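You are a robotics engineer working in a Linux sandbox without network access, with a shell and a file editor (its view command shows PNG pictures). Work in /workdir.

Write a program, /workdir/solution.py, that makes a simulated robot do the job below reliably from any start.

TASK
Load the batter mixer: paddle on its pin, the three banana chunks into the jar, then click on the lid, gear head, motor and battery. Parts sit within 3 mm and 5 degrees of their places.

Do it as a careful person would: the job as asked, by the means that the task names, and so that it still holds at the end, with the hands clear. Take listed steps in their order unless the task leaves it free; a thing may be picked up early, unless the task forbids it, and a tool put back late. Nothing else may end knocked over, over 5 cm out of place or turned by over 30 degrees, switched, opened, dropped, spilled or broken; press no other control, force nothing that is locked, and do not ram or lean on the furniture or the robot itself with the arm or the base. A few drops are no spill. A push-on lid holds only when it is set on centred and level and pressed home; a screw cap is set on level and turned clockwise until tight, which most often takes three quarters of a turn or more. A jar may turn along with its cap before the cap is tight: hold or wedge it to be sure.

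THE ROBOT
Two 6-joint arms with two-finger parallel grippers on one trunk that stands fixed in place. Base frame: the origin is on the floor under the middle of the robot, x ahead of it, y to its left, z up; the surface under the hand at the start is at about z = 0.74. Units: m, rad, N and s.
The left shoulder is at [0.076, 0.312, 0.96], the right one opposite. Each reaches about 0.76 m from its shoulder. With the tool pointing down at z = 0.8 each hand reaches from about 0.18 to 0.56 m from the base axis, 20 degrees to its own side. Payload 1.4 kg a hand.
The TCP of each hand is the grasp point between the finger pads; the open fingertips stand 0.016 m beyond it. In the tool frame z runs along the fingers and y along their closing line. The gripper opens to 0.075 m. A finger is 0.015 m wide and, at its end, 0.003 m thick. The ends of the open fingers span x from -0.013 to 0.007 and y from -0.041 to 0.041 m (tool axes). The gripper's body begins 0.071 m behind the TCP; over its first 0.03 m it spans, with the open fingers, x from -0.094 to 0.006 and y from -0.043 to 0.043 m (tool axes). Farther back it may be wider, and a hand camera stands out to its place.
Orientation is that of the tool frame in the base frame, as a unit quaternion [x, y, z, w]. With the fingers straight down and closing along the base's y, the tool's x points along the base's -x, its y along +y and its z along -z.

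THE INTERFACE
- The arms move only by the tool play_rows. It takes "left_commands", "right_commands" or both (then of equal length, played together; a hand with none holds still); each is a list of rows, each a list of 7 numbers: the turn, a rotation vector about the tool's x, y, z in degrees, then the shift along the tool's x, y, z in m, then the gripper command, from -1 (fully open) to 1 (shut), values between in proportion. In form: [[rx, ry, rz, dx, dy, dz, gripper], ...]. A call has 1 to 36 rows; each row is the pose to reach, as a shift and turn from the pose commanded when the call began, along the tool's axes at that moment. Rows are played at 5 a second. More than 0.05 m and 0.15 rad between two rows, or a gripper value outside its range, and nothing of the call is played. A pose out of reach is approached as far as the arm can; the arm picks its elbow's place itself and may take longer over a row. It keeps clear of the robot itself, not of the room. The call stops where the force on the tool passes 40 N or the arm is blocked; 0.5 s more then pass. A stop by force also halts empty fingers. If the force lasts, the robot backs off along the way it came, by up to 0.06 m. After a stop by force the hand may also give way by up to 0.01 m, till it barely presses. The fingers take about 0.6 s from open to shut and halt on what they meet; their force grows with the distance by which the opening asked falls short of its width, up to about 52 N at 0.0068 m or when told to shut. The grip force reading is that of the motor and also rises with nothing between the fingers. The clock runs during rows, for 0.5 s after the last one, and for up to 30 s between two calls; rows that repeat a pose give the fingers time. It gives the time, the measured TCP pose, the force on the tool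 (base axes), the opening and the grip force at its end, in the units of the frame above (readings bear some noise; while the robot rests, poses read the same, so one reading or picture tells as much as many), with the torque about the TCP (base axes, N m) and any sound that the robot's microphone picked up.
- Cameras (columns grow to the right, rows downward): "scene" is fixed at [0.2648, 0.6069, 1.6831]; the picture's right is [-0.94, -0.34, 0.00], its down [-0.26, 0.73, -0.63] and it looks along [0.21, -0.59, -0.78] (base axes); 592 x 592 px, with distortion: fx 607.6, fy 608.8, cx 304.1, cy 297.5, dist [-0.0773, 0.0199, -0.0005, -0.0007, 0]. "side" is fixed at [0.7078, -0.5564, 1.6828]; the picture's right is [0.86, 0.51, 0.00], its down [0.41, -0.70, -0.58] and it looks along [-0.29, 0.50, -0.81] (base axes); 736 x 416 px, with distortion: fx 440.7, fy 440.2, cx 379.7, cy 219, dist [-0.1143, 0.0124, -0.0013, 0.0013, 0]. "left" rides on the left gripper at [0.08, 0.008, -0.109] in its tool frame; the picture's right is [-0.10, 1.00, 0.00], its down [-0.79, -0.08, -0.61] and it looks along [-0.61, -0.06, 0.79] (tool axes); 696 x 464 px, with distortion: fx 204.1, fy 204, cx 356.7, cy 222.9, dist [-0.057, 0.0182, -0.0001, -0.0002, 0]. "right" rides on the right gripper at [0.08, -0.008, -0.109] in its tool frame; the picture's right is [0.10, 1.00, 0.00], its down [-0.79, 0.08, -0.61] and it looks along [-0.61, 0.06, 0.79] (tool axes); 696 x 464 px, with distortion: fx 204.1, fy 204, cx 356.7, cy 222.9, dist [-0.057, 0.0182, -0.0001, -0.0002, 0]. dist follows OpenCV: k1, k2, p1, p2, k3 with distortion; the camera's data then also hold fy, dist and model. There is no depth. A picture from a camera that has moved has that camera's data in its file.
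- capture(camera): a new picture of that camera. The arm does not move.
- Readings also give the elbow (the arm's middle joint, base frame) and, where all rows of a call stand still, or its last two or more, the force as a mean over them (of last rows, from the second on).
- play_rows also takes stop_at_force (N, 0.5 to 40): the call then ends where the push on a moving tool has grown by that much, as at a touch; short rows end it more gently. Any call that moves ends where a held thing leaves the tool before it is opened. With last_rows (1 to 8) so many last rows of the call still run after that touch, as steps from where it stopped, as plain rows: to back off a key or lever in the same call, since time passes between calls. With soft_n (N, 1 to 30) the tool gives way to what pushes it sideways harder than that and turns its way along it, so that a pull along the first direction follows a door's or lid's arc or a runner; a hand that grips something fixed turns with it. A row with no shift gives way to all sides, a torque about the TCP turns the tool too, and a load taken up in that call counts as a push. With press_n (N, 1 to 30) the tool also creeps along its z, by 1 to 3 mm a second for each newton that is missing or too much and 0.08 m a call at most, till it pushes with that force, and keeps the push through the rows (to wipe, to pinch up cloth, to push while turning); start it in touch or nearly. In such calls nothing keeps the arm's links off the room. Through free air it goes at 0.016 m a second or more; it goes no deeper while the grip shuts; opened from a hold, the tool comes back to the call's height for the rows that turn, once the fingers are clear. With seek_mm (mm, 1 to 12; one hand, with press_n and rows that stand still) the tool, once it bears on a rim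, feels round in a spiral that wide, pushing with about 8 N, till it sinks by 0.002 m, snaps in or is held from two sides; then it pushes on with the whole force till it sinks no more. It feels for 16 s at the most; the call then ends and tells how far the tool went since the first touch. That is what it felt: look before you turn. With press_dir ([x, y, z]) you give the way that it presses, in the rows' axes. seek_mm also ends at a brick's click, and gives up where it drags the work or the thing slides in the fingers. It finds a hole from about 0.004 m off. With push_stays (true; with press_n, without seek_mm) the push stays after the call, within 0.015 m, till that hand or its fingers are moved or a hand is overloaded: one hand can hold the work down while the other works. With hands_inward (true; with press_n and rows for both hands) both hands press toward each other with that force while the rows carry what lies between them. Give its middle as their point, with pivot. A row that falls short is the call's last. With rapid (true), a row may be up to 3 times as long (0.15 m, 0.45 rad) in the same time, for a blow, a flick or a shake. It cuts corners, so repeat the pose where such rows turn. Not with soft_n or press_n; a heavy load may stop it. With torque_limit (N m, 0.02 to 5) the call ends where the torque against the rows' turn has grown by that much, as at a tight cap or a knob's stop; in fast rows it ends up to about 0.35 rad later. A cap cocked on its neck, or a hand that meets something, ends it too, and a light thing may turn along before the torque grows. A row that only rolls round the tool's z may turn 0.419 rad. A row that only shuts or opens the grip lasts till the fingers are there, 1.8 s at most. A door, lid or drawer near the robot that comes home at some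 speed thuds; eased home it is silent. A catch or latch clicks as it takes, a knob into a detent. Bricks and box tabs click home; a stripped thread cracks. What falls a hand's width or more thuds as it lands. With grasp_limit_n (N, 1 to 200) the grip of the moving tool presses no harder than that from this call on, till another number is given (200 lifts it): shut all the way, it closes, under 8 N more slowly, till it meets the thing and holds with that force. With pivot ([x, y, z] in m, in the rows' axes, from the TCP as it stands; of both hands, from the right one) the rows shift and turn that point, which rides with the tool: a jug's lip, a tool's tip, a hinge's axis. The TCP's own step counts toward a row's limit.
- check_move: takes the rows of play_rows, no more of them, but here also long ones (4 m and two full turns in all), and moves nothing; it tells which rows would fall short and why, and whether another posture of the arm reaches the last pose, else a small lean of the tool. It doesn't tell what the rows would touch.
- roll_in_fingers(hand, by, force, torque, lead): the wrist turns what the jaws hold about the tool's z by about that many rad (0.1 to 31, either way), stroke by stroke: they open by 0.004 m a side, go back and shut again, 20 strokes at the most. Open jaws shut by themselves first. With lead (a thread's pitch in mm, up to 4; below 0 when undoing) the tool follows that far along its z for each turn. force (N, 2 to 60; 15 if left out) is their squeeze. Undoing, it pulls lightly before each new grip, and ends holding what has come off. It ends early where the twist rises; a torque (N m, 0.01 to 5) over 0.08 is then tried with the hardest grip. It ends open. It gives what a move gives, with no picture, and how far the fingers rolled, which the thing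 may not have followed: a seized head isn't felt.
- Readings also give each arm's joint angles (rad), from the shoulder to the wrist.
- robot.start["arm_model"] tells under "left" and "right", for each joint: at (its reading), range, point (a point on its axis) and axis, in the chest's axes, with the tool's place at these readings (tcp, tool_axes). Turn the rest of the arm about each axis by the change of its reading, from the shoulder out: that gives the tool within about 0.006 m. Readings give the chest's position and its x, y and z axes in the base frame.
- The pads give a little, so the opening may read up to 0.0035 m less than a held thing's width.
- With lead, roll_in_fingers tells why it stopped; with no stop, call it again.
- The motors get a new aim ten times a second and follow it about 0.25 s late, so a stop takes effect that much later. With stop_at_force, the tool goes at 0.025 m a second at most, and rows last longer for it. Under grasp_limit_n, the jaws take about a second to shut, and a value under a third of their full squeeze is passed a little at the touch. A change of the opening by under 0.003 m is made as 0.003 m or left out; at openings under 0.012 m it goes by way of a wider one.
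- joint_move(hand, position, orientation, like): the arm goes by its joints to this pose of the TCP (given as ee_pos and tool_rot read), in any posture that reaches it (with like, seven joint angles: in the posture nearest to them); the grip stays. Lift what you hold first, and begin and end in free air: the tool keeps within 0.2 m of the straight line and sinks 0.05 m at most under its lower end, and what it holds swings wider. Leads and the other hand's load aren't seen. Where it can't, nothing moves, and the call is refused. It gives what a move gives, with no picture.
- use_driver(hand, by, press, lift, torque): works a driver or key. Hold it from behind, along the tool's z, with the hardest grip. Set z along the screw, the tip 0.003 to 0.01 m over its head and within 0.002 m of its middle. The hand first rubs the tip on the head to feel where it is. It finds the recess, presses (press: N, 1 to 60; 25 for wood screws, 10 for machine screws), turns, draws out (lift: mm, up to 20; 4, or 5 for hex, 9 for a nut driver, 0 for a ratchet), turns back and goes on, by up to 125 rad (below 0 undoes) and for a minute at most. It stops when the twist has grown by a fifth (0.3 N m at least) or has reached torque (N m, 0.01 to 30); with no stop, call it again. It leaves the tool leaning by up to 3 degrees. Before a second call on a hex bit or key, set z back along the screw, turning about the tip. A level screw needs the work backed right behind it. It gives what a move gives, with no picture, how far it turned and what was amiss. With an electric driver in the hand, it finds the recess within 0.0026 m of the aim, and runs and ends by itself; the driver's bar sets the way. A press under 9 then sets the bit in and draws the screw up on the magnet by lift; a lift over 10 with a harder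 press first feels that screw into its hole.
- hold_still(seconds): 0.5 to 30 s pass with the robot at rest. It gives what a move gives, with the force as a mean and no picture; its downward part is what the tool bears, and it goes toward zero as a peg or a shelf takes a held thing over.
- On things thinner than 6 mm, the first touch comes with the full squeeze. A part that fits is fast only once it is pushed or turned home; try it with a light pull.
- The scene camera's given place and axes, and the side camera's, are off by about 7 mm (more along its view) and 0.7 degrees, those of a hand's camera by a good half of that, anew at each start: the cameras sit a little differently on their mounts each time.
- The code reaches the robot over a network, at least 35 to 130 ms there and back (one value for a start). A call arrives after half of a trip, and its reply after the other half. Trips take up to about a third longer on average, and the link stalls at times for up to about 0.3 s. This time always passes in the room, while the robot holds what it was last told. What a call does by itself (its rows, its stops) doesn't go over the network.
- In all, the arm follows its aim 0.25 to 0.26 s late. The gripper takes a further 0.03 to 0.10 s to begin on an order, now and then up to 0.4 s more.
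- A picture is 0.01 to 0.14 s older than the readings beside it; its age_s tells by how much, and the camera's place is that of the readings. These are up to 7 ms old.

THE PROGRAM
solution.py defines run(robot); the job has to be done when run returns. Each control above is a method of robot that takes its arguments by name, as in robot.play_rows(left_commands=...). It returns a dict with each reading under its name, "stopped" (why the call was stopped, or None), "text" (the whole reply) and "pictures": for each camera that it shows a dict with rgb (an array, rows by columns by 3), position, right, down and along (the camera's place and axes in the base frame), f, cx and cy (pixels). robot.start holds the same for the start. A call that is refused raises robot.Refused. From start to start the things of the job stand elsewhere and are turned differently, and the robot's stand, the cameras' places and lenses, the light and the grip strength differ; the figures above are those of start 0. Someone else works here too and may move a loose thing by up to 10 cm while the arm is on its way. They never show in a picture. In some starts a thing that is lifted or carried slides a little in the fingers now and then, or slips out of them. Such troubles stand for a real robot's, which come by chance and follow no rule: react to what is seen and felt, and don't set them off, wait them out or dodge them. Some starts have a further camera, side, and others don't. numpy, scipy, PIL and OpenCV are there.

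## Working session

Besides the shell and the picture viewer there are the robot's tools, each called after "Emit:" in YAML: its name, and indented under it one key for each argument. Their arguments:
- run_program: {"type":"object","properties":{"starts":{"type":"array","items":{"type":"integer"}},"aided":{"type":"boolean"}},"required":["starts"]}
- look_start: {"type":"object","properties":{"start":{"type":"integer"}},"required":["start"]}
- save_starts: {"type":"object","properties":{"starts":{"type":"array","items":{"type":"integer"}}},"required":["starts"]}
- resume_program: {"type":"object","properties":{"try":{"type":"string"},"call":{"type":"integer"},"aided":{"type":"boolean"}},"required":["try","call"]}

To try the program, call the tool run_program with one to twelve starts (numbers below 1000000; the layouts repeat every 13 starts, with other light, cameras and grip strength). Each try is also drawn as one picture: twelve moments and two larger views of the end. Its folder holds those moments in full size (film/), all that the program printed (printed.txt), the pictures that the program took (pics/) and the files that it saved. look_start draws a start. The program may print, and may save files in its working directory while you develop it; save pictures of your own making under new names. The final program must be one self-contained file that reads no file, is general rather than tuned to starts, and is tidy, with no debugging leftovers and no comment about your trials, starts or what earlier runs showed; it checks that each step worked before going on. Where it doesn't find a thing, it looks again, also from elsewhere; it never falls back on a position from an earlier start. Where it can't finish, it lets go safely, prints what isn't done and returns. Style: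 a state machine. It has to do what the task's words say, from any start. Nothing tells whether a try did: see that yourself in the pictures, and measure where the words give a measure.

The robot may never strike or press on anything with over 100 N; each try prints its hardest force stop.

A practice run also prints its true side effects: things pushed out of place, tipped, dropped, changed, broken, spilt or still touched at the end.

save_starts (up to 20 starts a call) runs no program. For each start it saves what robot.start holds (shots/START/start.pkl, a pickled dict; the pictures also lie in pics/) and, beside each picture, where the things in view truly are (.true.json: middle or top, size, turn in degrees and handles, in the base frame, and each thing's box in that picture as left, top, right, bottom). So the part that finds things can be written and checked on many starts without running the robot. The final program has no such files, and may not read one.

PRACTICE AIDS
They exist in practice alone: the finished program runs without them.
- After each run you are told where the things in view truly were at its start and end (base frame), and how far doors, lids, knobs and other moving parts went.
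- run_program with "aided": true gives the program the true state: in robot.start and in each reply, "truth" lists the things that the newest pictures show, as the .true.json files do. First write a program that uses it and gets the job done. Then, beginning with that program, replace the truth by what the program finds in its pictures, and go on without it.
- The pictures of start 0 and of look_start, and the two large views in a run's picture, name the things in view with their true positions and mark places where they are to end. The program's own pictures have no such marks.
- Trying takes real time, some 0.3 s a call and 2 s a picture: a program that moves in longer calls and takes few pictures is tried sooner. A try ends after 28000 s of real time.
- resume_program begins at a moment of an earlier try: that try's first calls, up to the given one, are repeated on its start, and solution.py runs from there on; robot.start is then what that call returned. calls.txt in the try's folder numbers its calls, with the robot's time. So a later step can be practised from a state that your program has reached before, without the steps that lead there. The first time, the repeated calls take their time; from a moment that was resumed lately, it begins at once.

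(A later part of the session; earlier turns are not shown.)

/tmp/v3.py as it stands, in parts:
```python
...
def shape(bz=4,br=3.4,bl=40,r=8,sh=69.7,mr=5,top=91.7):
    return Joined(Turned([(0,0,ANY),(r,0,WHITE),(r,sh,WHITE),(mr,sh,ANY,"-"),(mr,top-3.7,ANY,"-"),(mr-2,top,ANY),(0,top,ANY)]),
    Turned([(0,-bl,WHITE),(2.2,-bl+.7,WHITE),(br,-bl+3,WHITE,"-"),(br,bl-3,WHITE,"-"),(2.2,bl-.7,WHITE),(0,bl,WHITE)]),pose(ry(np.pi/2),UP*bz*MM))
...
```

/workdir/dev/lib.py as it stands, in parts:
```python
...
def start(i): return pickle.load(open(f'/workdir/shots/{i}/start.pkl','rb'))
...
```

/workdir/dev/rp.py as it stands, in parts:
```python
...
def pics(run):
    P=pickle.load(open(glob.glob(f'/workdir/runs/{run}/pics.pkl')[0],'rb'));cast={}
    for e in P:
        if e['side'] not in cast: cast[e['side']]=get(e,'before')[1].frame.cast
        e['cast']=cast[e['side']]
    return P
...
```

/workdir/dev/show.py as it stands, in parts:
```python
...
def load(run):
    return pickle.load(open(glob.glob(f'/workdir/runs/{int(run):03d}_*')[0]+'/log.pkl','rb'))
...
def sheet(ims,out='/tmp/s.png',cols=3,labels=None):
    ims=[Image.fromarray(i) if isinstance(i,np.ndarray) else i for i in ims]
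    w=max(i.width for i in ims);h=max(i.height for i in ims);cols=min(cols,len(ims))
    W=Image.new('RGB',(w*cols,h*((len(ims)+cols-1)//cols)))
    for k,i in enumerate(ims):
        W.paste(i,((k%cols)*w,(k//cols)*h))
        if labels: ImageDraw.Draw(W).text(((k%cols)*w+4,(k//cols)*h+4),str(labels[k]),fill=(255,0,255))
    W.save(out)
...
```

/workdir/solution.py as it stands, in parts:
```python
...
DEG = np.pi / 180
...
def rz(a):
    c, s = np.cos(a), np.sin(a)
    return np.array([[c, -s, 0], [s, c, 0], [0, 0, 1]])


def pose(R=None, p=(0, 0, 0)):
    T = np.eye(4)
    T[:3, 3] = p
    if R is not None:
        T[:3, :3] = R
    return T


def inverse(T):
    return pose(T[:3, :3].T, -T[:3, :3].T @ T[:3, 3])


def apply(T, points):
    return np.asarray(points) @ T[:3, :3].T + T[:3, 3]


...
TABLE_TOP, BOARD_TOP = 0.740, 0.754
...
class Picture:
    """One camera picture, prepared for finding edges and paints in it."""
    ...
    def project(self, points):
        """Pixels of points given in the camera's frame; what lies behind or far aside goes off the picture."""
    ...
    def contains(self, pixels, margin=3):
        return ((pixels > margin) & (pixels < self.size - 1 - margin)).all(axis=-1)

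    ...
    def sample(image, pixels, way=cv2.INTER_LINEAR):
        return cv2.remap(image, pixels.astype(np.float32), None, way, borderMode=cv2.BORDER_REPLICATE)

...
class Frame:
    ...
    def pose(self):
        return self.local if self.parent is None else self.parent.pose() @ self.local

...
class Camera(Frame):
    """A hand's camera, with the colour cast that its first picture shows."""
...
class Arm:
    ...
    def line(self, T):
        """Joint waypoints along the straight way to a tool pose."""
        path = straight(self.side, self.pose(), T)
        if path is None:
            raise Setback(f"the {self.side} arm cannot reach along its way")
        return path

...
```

View /workdir/runs/038_start270/film.png

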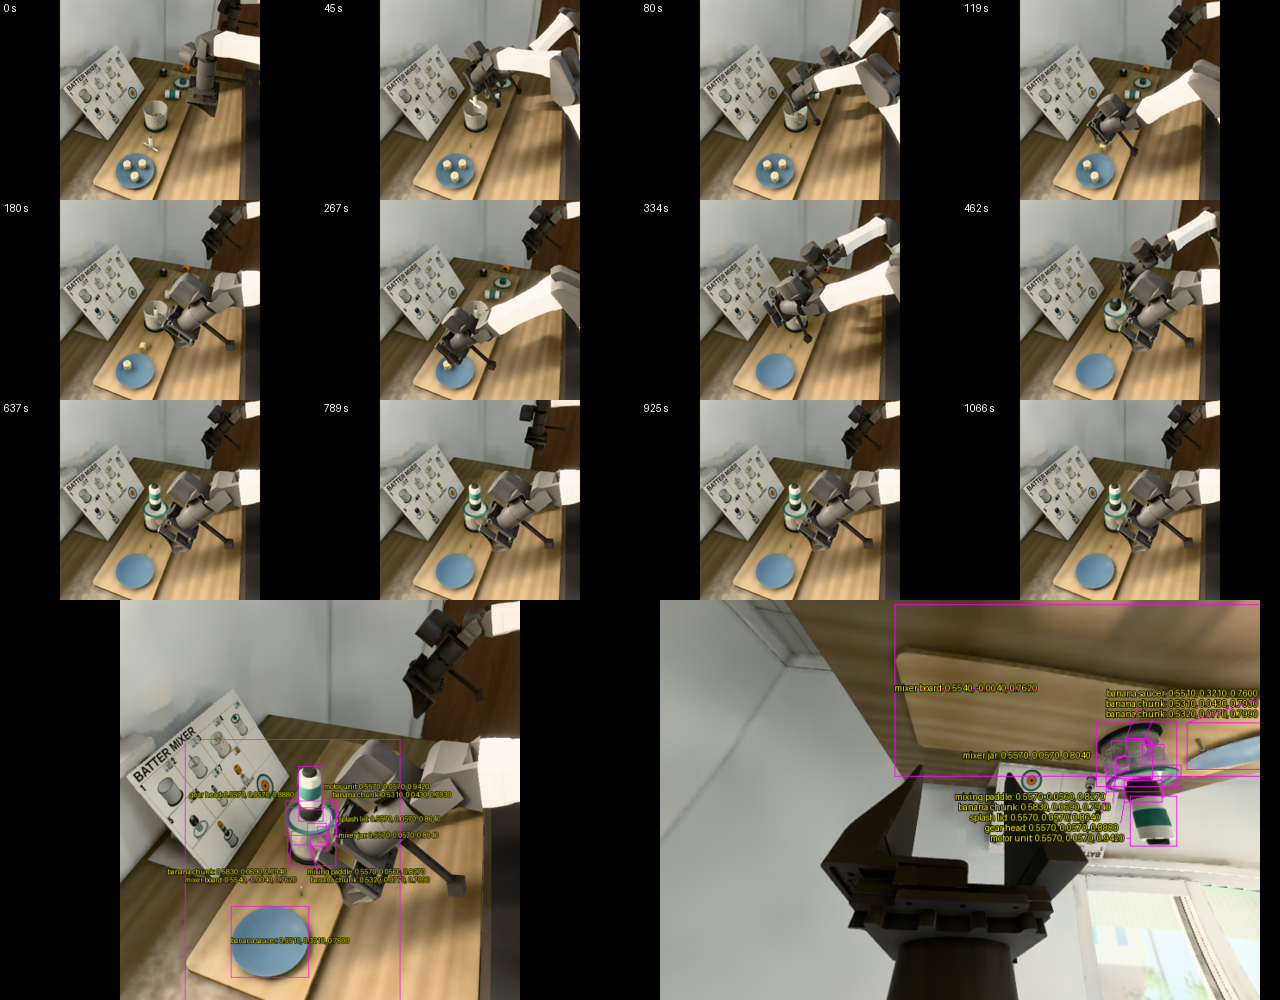

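```bash
cd /workdir/dev && OMP_NUM_THREADS=1 python3 rp.py 038_start270:103,104,112,135 && cat ../runs/038_start270/calls.txt | sed -n '417,426p' | cut -c1-200; sed -n '/== choose battery/,+14p' ../runs/037_start205/log.txt | cut -c1-170; sed -n '/== choose battery/,+14p' ../runs/034_start23/log.txt | cut -c1-170; python3 - <<'EOF'
import pickle
P=pickle.load(open('/workdir/runs/038_start270/pics.pkl','rb'))
for i in (0,1,95,100,101,102,103,104,105):
    print(i,P[i]['state'],[t for t in P[i]['truth'] if 'battery' in t['name']])
EOF
```

```text
417 561.2 s play_rows
418 562.6 s play_rows
419 567.2 s play_rows
420 567.3 s capture
421 571.4 s play_rows
422 572.4 s play_rows
423 572.5 s capture
424 575.2 s play_rows
425 579.8 s play_rows
426 579.9 s capture
== choose battery #452 t=556 real=1154
== approach battery #452 t=556 real=1154
     pick right c1.3 th75 sk-0 h24 staged=False q[-30.8  63.   63.5  43.4  65.9  62. ]
  pic109 #455 right 
     find battery 0.71 e[24.2 10.6  0.8] tl92/92
     pick right c1.2 th75 sk-0 h24 staged=False q[-30.5  63.4  62.4  44.3  66.   61.6]
== grasp battery #455 t=562 real=1164
     settle 1 calls [-0.4 -0.6 -0.9] lag [ 0.   0.3 -0.6  1.2  0.7 -0.1]
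  pic110 #458 right 
     battery ok 0.69 e[25.1 10.7  0.8] tl92/92 
     settle 1 calls [ 0.7 -0.6 -1.7] lag [ 0.   0.2 -0.4  0.1  0.7 -0.1]
  pic111 #461 right 
     battery ok 0.69 e[24.8 10.9  0.8] tl91/92 
  pic112 #464 right 
     hold q0.58 slid 1.9mm 0.4deg w45.8 
== choose battery #411 t=520 real=956
== approach battery #411 t=520 real=956
     pick right c1.4 th75 sk0 h24 staged=False q[-31.1  63.2  63.2  43.8  65.8  61.6]
  pic104 #414 right 
     find battery 0.88 e[20.8 12.4  0.8] tl90/92
     pick right c1.2 th75 sk0 h24 staged=False q[-30.1  60.5  67.8  40.4  67.7  63.6]
== grasp battery #414 t=526 real=964
     settle 6 calls [ 0.3  0.7 -0.8] lag [0.1 0.1 0.  0.6 0.1 0.1]
  pic105 #422 right 
     battery ok 0.63 e[21.5 11.2  0.9] tl91/92 
  pic106 #425 right 
     hold q0.49 slid 3.0mm 1.1deg w45.4 
== carry battery #425 t=540 real=983
== align battery #427 t=552 real=1005
  pic107 #428 right TRUE d[-9.  1.] foot250 tilt3 jar[0.558, 0.056, 0.804]
0 survey [{'name': 'battery pack', 'centre': [0.527, -0.473, 0.763], 'size': [0.047, 0.047, 0.036], 'yaw': -54.0, 'tilt': 92, 'foot_top_z': [0.738, 0.788]}]
1 survey [{'name': 'battery pack', 'centre': [0.527, -0.473, 0.763], 'size': [0.047, 0.047, 0.036], 'yaw': -54.0, 'tilt': 92, 'foot_top_z': [0.738, 0.788]}]
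95 aim [{'name': 'battery pack', 'centre': [0.527, -0.473, 0.763], 'size': [0.047, 0.047, 0.036], 'yaw': -54.0, 'tilt': 92, 'foot_top_z': [0.738, 0.788]}]
100 insert [{'name': 'battery pack', 'centre': [0.527, -0.473, 0.763], 'size': [0.047, 0.047, 0.036], 'yaw': -54.0, 'tilt': 92, 'foot_top_z': [0.738, 0.788]}]
101 inspect [{'name': 'battery pack', 'centre': [0.527, -0.473, 0.763], 'size': [0.047, 0.047, 0.036], 'yaw': -54.0, 'tilt': 92, 'foot_top_z': [0.738, 0.788]}]
102 inspect [{'name': 'battery pack', 'centre': [0.527, -0.473, 0.763], 'size': [0.047, 0.047, 0.036], 'yaw': -54.0, 'tilt': 92, 'foot_top_z': [0.738, 0.788]}]
103 approach [{'name': 'battery pack', 'centre': [0.527, -0.473, 0.763], 'size': [0.047, 0.047, 0.036], 'yaw': -54.0, 'tilt': 92, 'foot_top_z': [0.738, 0.788]}]
104 grasp [{'name': 'battery pack', 'centre': [0.776, -1.095, 0.023], 'size': [0.047, 0.047, 0.036], 'yaw': 111.0, 'tilt': 92, 'foot_top_z': [-0.005, 0.051]}]
105 recover [{'name': 'battery pack', 'centre': [0.768, -1.075, 0.023], 'size': [0.047, 0.047, 0.036], 'yaw': 108.0, 'tilt': 92, 'foot_top_z': [-0.009, 0.055]}]
```

View /tmp/s.png

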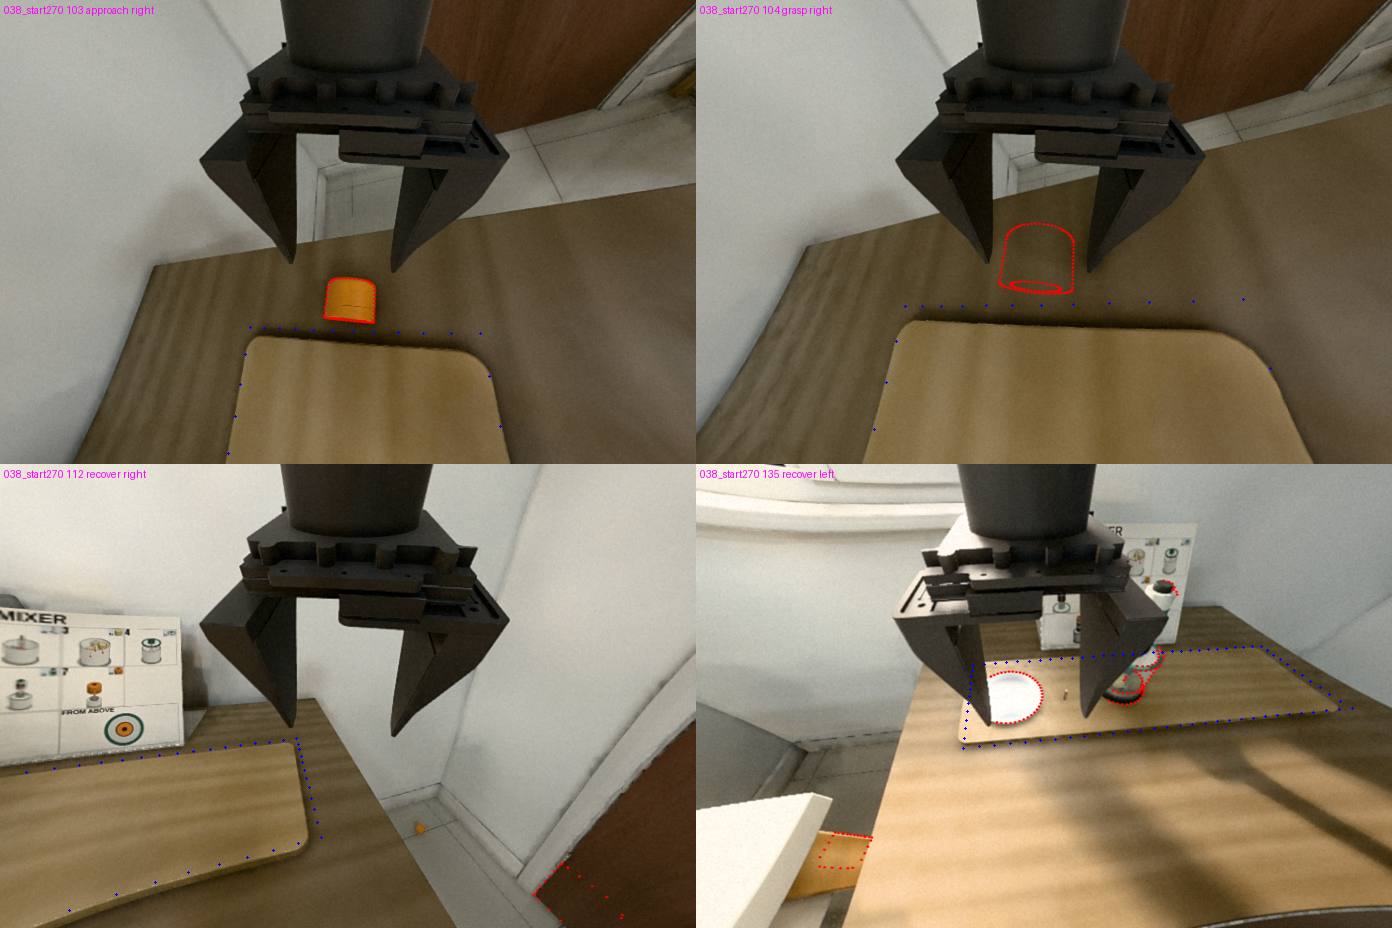

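```bash
cd /workdir && python3 - <<'EOF'
import pickle,numpy as np
C=pickle.load(open('runs/038_start270/calls.pkl','rb'))
c=[c for c in C if c['n']==421][0]
rows=c['k']['right_commands']
print(np.round(rows,4))
open('solution.py','w').write(f'''
import numpy as np
from scipy.spatial.transform import Rotation as Ro
ROWS={rows!r}
def show(robot,tag):
    r=robot.capture(camera='right');print(tag,r['time'],r.get('right_ee_pos'),[(t['centre'],t['tilt'],t['yaw']) for t in r['truth'] if 'battery' in t['name']])
def T(r):
    M=np.eye(4);M[:3,:3]=Ro.from_rotvec(r[:3],degrees=True).as_matrix();M[:3,3]=r[3:6];return M
def run(robot):
    show(robot,'start');r=robot.hold_still(seconds=2);print([l for l in r['text'].split('\\n') if 'heard' in l]);show(robot,'still')
    P=np.eye(4)
    for i,row in enumerate(ROWS):
        D=np.linalg.inv(P)@T(row);P=T(row)
        r=robot.play_rows(right_commands=[[*Ro.from_matrix(D[:3,:3]).as_rotvec(degrees=True).tolist(),*D[:3,3].tolist(),row[6]]]);print(r['right_ee_pos'],[l for l in r['text'].split('\\n') if 'heard' in l]);show(robot,i)
''')
EOF
```

```text
[[ 5.0340e-01 -6.3110e-01 -9.2270e-01  6.0000e-04 -3.8000e-03  1.2100e-02
  -7.8400e-01]
 [ 6.1800e-01 -6.8220e-01 -8.4680e-01  9.0000e-04 -4.0000e-03  2.0000e-02
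  -7.8400e-01]
 [ 7.1730e-01 -8.2560e-01 -8.0550e-01 -4.0000e-04 -5.2000e-03  3.1100e-02
  -7.8400e-01]
 [ 8.1330e-01 -9.6780e-01 -7.6430e-01 -1.7000e-03 -6.3000e-03  4.2200e-02
  -7.8400e-01]
 [ 8.4790e-01 -1.0091e+00 -7.2300e-01 -2.7000e-03 -7.2000e-03  5.3300e-02
  -7.8400e-01]
 [ 8.8220e-01 -1.0504e+00 -6.8170e-01 -3.8000e-03 -8.2000e-03  6.4300e-02
  -7.8400e-01]
 [ 9.1610e-01 -1.0917e+00 -6.4060e-01 -4.8000e-03 -9.1000e-03  7.5300e-02
  -7.8400e-01]
 [ 8.4180e-01 -1.1730e+00 -6.6230e-01 -5.7000e-03 -9.0000e-03  8.2300e-02
  -7.8400e-01]
 [ 8.0420e-01 -1.2132e+00 -6.7310e-01 -6.1000e-03 -9.0000e-03  8.5800e-02
  -7.8400e-01]
 [ 8.0420e-01 -1.2132e+00 -6.7310e-01 -6.1000e-03 -9.0000e-03  8.5800e-02
  -7.8400e-01]]
```

Emit:
resume_program:
  try: "038_start270"
  call: 420
  aided: true

```text
start 270: the program crashed; ended at 567 s after 1 calls; force stops 0; side effects: none; picture: runs/039_start270/film.png
truly, at the start (base frame, m): mixer jar middle [0.557, 0.056, 0.804], turned 25.0 degrees; mixing paddle middle [0.532, 0.197, 0.8], turned -17.0 degrees; banana chunk middle [0.537, 0.353, 0.772], turned -92.0 degrees; banana chunk middle [0.53, 0.294, 0.772], turned -42.0 degrees; banana chunk middle [0.585, 0.317, 0.772], turned 8.0 degrees; splash lid middle [0.507, -0.304, 0.771], turned 26.0 degrees; gear head middle [0.65, -0.362, 0.776], turned -29.0 degrees; motor unit middle [0.531, -0.16, 0.777], turned -166.0 degrees; battery pack middle [0.527, -0.473, 0.763], turned -54.0 degrees; mixer board middle [0.554, -0.004, 0.762], turned -92.0 degrees; banana saucer middle [0.551, 0.321, 0.76], turned -92.0 degrees
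truly, at the end (base frame, m): mixer jar middle [0.557, 0.057, 0.804], turned 24.0 degrees; mixing paddle middle [0.557, 0.056, 0.827], turned -15.0 degrees; banana chunk middle [0.583, 0.069, 0.794], turned -113.0 degrees; banana chunk middle [0.532, 0.077, 0.799], turned -2.0 degrees; banana chunk middle [0.531, 0.043, 0.793], turned 11.0 degrees; splash lid middle [0.557, 0.057, 0.864], turned 66.0 degrees; gear head middle [0.557, 0.057, 0.888], turned 2.0 degrees; motor unit middle [0.557, 0.057, 0.942], turned 138.0 degrees; battery pack middle [0.527, -0.473, 0.763], turned -54.0 degrees; banana saucer middle [0.551, 0.321, 0.76], turned -92.0 degrees; mixer board middle [0.554, -0.004, 0.762], turned -92.0 degrees
Traceback (most recent call last):
  File "solution.py", line 10, in run
    show(robot,'start');r=robot.hold_still(seconds=2);print([l for l in r['text'].split('\n') if 'heard' in l]);show(robot,'still')
    ~~~~^^^^^^^^^^^^^^^
  File "solution.py", line 6, in show
    r=robot.capture(camera='right');print(tag,r['time'],r.get('right_ee_pos'),[(t['centre'],t['tilt'],t['yaw']) for t in r['truth'] if 'battery' in t['name']])
                                              ~^^^^^^^^
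KeyError: 'time'
```

```bash
cd /workdir/dev && cat show.py; ls ../shots/0/pics ../shots/10/pics; cat ../shots/10/pics/000_scene.json; python3 -c "
import json;d=json.load(open('/workdir/shots/10/pics/000_scene.true.json'));print(d.keys());[print(t) for t in d['things']]" | cut -c1-250
```

```text
import sys,pickle,glob
from PIL import Image,ImageDraw
import numpy as np
def load(run):
    return pickle.load(open(glob.glob(f'/workdir/runs/{int(run):03d}_*')[0]+'/log.pkl','rb'))
def caps(run): return [e for e in load(run) if e['kind']=='cap']
def sheet(ims,out='/tmp/s.png',cols=3,labels=None):
    ims=[Image.fromarray(i) if isinstance(i,np.ndarray) else i for i in ims]
    w=max(i.width for i in ims);h=max(i.height for i in ims);cols=min(cols,len(ims))
    W=Image.new('RGB',(w*cols,h*((len(ims)+cols-1)//cols)))
    for k,i in enumerate(ims):
        W.paste(i,((k%cols)*w,(k//cols)*h))
        if labels: ImageDraw.Draw(W).text(((k%cols)*w+4,(k//cols)*h+4),str(labels[k]),fill=(255,0,255))
    W.save(out)
if __name__=='__main__':
    c=caps(sys.argv[1]);idx=eval(sys.argv[2]);
    crop=eval(sys.argv[3]) if len(sys.argv)>3 else None;sc=float(sys.argv[4]) if len(sys.argv)>4 else 1
    cols=int(sys.argv[5]) if len(sys.argv)>5 else 3
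    ims=[]
    for i in idx:
        im=Image.fromarray(c[i]['r']['pictures'][c[i]['cam']]['rgb'])
        if crop: im=im.crop(crop)
        ims.append(im.resize((int(im.width*sc),int(im.height*sc)),Image.BICUBIC))
    sheet(ims,cols=cols,labels=[f"{i} {c[i]['tag']}" for i in idx])
../shots/0/pics:
000_left.json
000_left.png
000_left.true.json
000_right.json
000_right.png
000_right.true.json
000_scene.json
000_scene.png
000_scene.true.json
000_side.json
000_side.png
000_side.true.json

../shots/10/pics:
000_left.json
000_left.png
000_left.true.json
000_right.json
000_right.png
000_right.true.json
000_scene.json
000_scene.png
000_scene.true.json
000_side.json
000_side.png
000_side.true.json
{"position": [0.2301, 0.502, 1.7264], "right": [-0.8565, -0.5162, 0.0], "down": [-0.4202, 0.6972, -0.5808], "along": [0.2998, -0.4974, -0.8141], "f": 616.0, "cx": 304.1, "cy": 297.5, "fy": 617.2, "dist": [-0.0773, 0.0199, -0.0005, -0.0007, 0], "model": "radial", "age_s": 0.051}dict_keys(['time_s', 'things'])
{'name': 'mixer jar', 'centre': [0.557, 0.056, 0.804], 'size': [0.116, 0.116, 0.1], 'yaw': 25.0, 'tilt': 0, 'foot_top_z': [0.754, 0.854], 'box': [251, 296, 319, 381]}
{'name': 'mixing paddle', 'centre': [0.532, 0.197, 0.8], 'size': [0.08, 0.016, 0.092], 'yaw': -17.0, 'tilt': 0, 'foot_top_z': [0.754, 0.846], 'box': [238, 397, 271, 439]}
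{'name': 'banana chunk', 'centre': [0.537, 0.353, 0.772], 'size': [0.029, 0.028, 0.027], 'yaw': -92.0, 'tilt': 0, 'foot_top_z': [0.759, 0.786], 'box': [183, 484, 204, 508]}
{'name': 'banana chunk', 'centre': [0.53, 0.294, 0.772], 'size': [0.029, 0.028, 0.027], 'yaw': -42.0, 'tilt': 0, 'foot_top_z': [0.759, 0.786], 'box': [210, 455, 230, 479]}
{'name': 'banana chunk', 'centre': [0.585, 0.317, 0.772], 'size': [0.029, 0.028, 0.027], 'yaw': 8.0, 'tilt': 0, 'foot_top_z': [0.759, 0.786], 'box': [173, 450, 195, 472]}
{'name': 'splash lid', 'centre': [0.507, -0.304, 0.771], 'size': [0.114, 0.114, 0.034], 'yaw': 26.0, 'tilt': 0, 'foot_top_z': [0.754, 0.788], 'box': [374, 209, 430, 252]}
{'name': 'gear head', 'centre': [0.65, -0.362, 0.776], 'size': [0.052, 0.052, 0.044], 'yaw': -29.0, 'tilt': 0, 'foot_top_z': [0.754, 0.798], 'box': [342, 170, 367, 198]}
{'name': 'motor unit', 'centre': [0.531, -0.16, 0.777], 'size': [0.047, 0.047, 0.088], 'yaw': -166.0, 'tilt': 90, 'foot_top_z': [0.754, 0.801], 'box': [333, 251, 383, 285]}
{'name': 'battery pack', 'centre': [0.527, -0.473, 0.763], 'size': [0.047, 0.047, 0.036], 'yaw': -54.0, 'tilt': 92, 'foot_top_z': [0.738, 0.788], 'box': [415, 163, 441, 189]}
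{'name': 'banana saucer', 'centre': [0.551, 0.321, 0.76], 'size': [0.15, 0.15, 0.012], 'yaw': -92.0, 'tilt': 0, 'foot_top_z': [0.754, 0.766], 'box': [152, 431, 247, 524]}
```

```bash
cd /workdir && sed -i "s/print(tag,r\['time'\],r.get('right_ee_pos'),/print(tag,/" solution.py && grep -n "def show" -A1 solution.py | cut -c1-200
cd dev && cat > tb.py <<'EOF'
from lib import *
LY=pickle.load(open('lays.pkl','rb'));ims=[];lab=[]
for L in range(13):
    s=start(L);b=[t for t in LY[L] if 'board' in t['name']][0];B=pose(rz((b['yaw']+90)*DEG),(*b['centre'][:2],TABLE_TOP))
    g=np.mgrid[0.45:-0.75:-0.004,1.0:-1.0:-0.004].transpose(1,2,0);P=apply(B,np.dstack([g,np.zeros(g.shape[:2])]))
    cam='side' if 'side' in s['pictures'] else 'scene';d=s['pictures'][cam]
    f=Camera(None,pose(np.column_stack([d['right'],d['down'],d['along']]),d['position']));f.cast=(0.01,0.01);p=Picture(d,f)
    u=p.project(apply(inverse(f.pose()),P));im=(p.sample(np.asarray(d['rgb'])[...,:3].copy(),u)*p.contains(u)[...,None]).astype(np.uint8)
    for y in np.arange(-.9,.91,.1): cv2.line(im,(int((1-y)/.004),105),(int((1-y)/.004),120),(255,0,0),1)
    for x in np.arange(-.7,.41,.1): cv2.line(im,(245,int((.45-x)/.004)),(255,int((.45-x)/.004)),(255,0,0),1)
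    ims.append(im);lab.append(f"L{L} {cam} {b['centre'][:2]}")
sheet(ims,cols=3,labels=lab)
EOF
OMP_NUM_THREADS=1 python3 tb.py
```

```text
5:def show(robot,tag):
6-    r=robot.capture(camera='right');print(tag,[(t['centre'],t['tilt'],t['yaw']) for t in r['truth'] if 'battery' in t['name']])
```

Emit:
resume_program:
  try: "038_start270"
  call: 420
  aided: true

```text
start 270: the program ran to its end; ended at 578 s after 23 calls; force stops 0; side effects: mixer pack on the floor; picture: runs/040_start270/film.png
truly, at the start (base frame, m): mixer jar middle [0.557, 0.056, 0.804], turned 25.0 degrees; mixing paddle middle [0.532, 0.197, 0.8], turned -17.0 degrees; banana chunk middle [0.537, 0.353, 0.772], turned -92.0 degrees; banana chunk middle [0.53, 0.294, 0.772], turned -42.0 degrees; banana chunk middle [0.585, 0.317, 0.772], turned 8.0 degrees; splash lid middle [0.507, -0.304, 0.771], turned 26.0 degrees; gear head middle [0.65, -0.362, 0.776], turned -29.0 degrees; motor unit middle [0.531, -0.16, 0.777], turned -166.0 degrees; battery pack middle [0.527, -0.473, 0.763], turned -54.0 degrees; mixer board middle [0.554, -0.004, 0.762], turned -92.0 degrees; banana saucer middle [0.551, 0.321, 0.76], turned -92.0 degrees
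truly, at the end (base frame, m): mixer jar middle [0.557, 0.057, 0.804], turned 24.0 degrees; mixing paddle middle [0.557, 0.056, 0.827], turned -15.0 degrees; banana chunk middle [0.583, 0.069, 0.794], turned -113.0 degrees; banana chunk middle [0.532, 0.077, 0.799], turned -2.0 degrees; banana chunk middle [0.531, 0.043, 0.793], turned 11.0 degrees; splash lid middle [0.557, 0.057, 0.864], turned 66.0 degrees; gear head middle [0.557, 0.057, 0.888], turned 2.0 degrees; motor unit middle [0.557, 0.057, 0.942], turned 138.0 degrees; battery pack middle [0.768, -1.075, 0.023], turned 108.0 degrees; banana saucer middle [0.551, 0.321, 0.76], turned -92.0 degrees; mixer board middle [0.554, -0.004, 0.762], turned -92.0 degrees
start [([0.527, -0.473, 0.763], 92, -54.0)]
[]
still [([0.527, -0.473, 0.763], 92, -54.0)]
[0.5105, -0.4853, 0.8412] []
0 [([0.527, -0.473, 0.763], 92, -54.0)]
[0.5118, -0.4856, 0.835] []
1 [([0.587, -0.605, 0.628], 112, -144.0)]
[0.5148, -0.4834, 0.8237] ['heard: thud, thud']
2 [([0.714, -1.249, 0.046], 108, -162.0)]
[0.517, -0.4796, 0.8119] []
3 [([0.785, -1.119, 0.023], 92, 111.0)]
[0.5194, -0.4783, 0.8033] []
4 [([0.772, -1.085, 0.023], 92, 110.0)]
[0.5227, -0.4754, 0.7925] []
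5 [([0.768, -1.075, 0.023], 92, 108.0)]
[0.5254, -0.4725, 0.7829] []
6 [([0.768, -1.075, 0.023], 92, 108.0)]
[0.5265, -0.4716, 0.7744] []
7 [([0.768, -1.075, 0.023], 92, 108.0)]
[0.527, -0.4707, 0.7702] []
8 [([0.768, -1.075, 0.023], 92, 108.0)]
[0.5271, -0.4704, 0.7698] []
9 [([0.768, -1.075, 0.023], 92, 108.0)]
```

View /tmp/s.png

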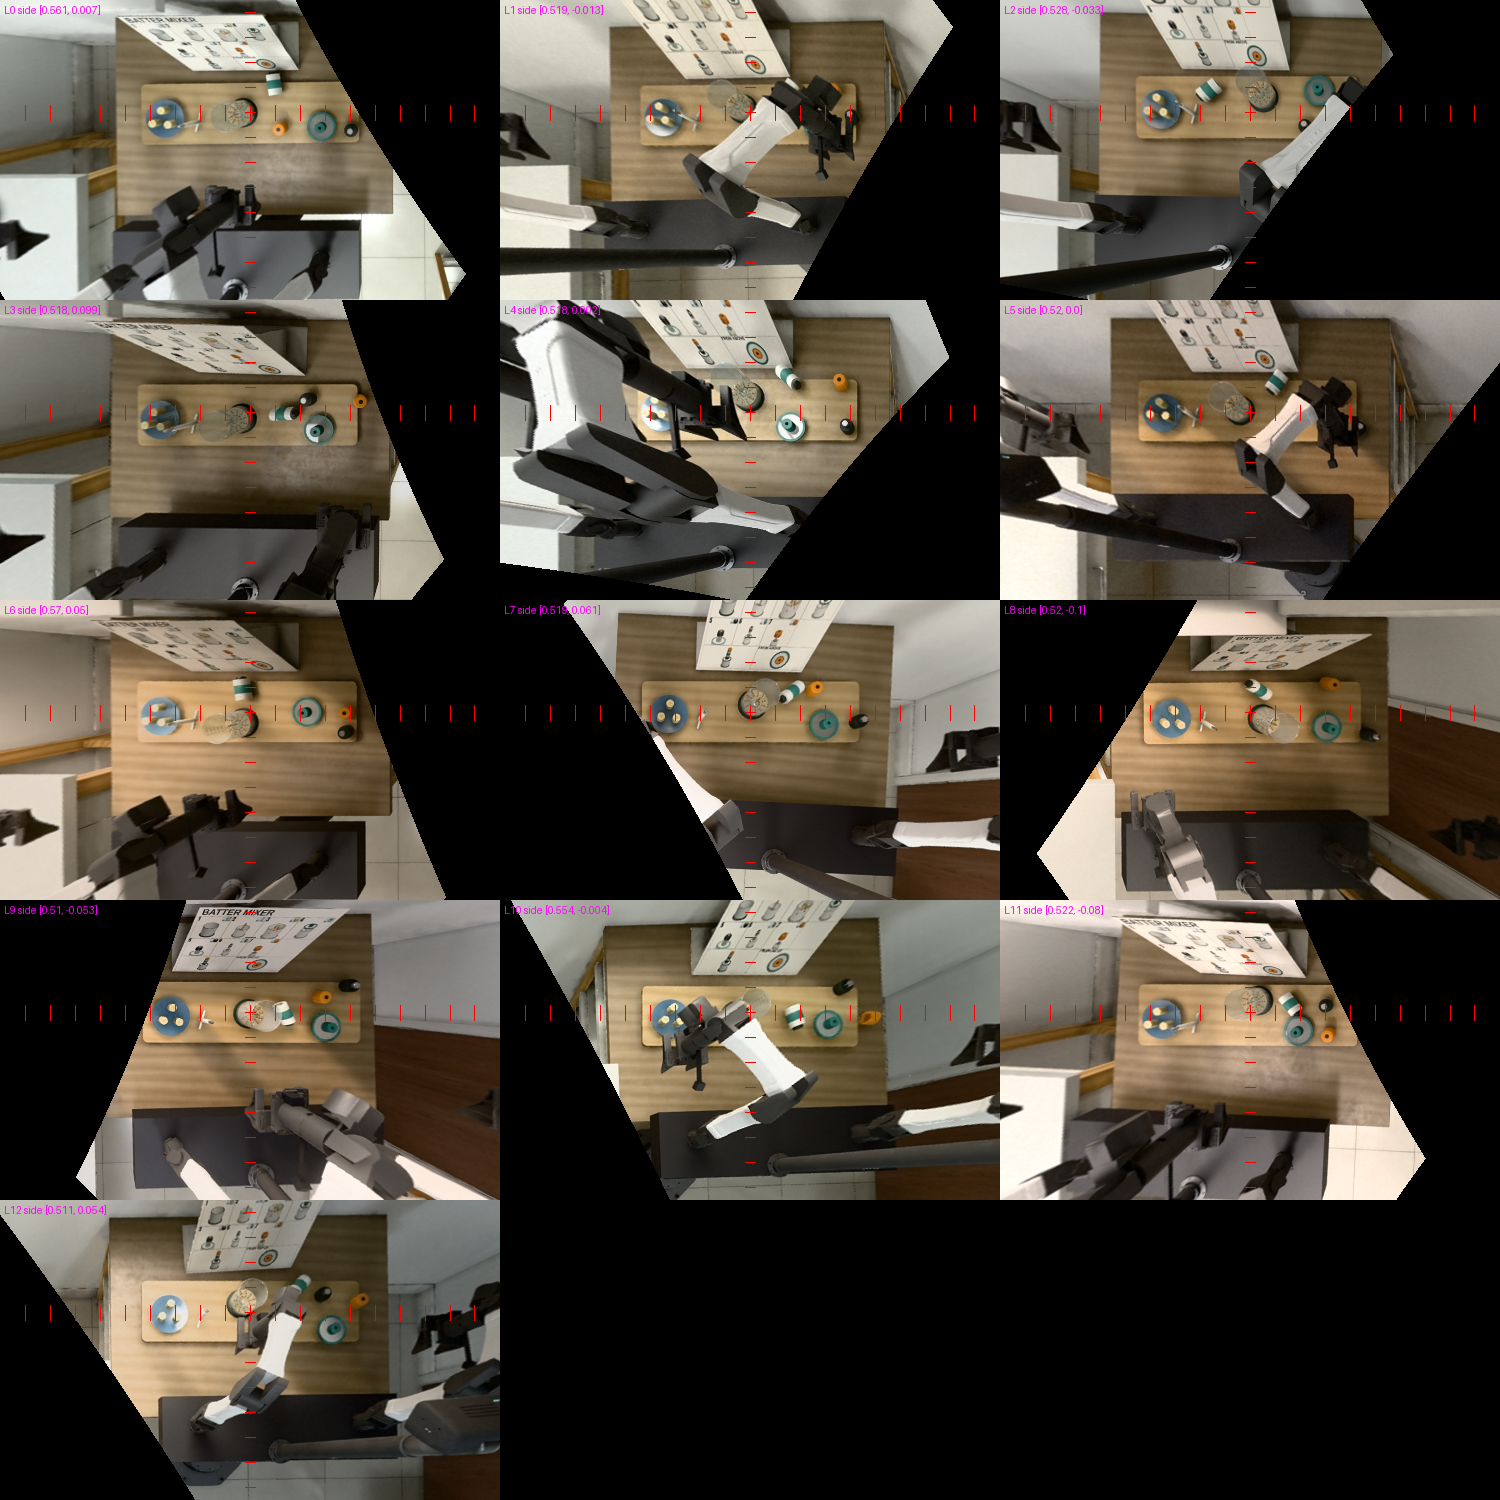

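```bash
cd /workdir; ls; ls dev; wc -l src/*.py; ls runs | tail -30
```

```text
__pycache__
dev
pics
runs
shots
solution.py
src
start0
a1.py
a2.py
a3.py
a4.py
a5.py
b1.py
b2.py
b3.py
b4.py
b5.py
b6.py
b7.py
b8.py
ba.py
ba4.pkl
ba4_1.5.pkl
ba4_1.pkl
ba4_2.2.pkl
base.py
bodyhits.pkl
c1.py
c2.py
c3.py
c4.py
cal.py
cams4.pkl
cams4b.pkl
cr.py
d1.pkl
d1.py
d2.pkl
d2.py
d3.pkl
d3.py
debug.py
e1.py
e2.py
e3.py
e4.py
e5.py
e6.py
ed1.py
ed2.py
eq.py
f1.py
faults.py
g1.pkl
g1.py
g2.py
j1.py
j2.py
k1.pkl
k1.py
k2.pkl
k2.py
lay.py
lays.pkl
lays.py
lib.py
m1.py
mk.sh
plot.py
pm.py
probe.py
r1.py
r2.py
r3.py
replay.py
rp.py
show.py
sub.py
surveys.pkl
sv.py
t1.py
t10.py
t11.py
t12.py
t13.py
t14.py
t2.pkl
t2.py
t3.py
t4.py
t5.py
t6.py
t7.py
t8.py
t9.py
tb.py
w1.py
w2.py
x1.py
x2.py
x3.py
x4.py
xp.py
  2229 src/all.py
   146 src/p1_math.py
   306 src/p2_shapes.py
   541 src/p3_vision.py
   251 src/p4_motion.py
   386 src/p5_plan.py
   599 src/p6_task.py
  4458 total
034_start32
034_start40
035_start32
036_start32
037_start201
037_start202
037_start203
037_start204
037_start205
037_start206
037_start207
037_start208
037_start209
037_start21
037_start24
037_start25
038_start260
038_start261
038_start262
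038_start263
038_start264
038_start265
038_start266
038_start267
038_start269
038_start270
038_start271
038_start279
039_start270
040_start270
```

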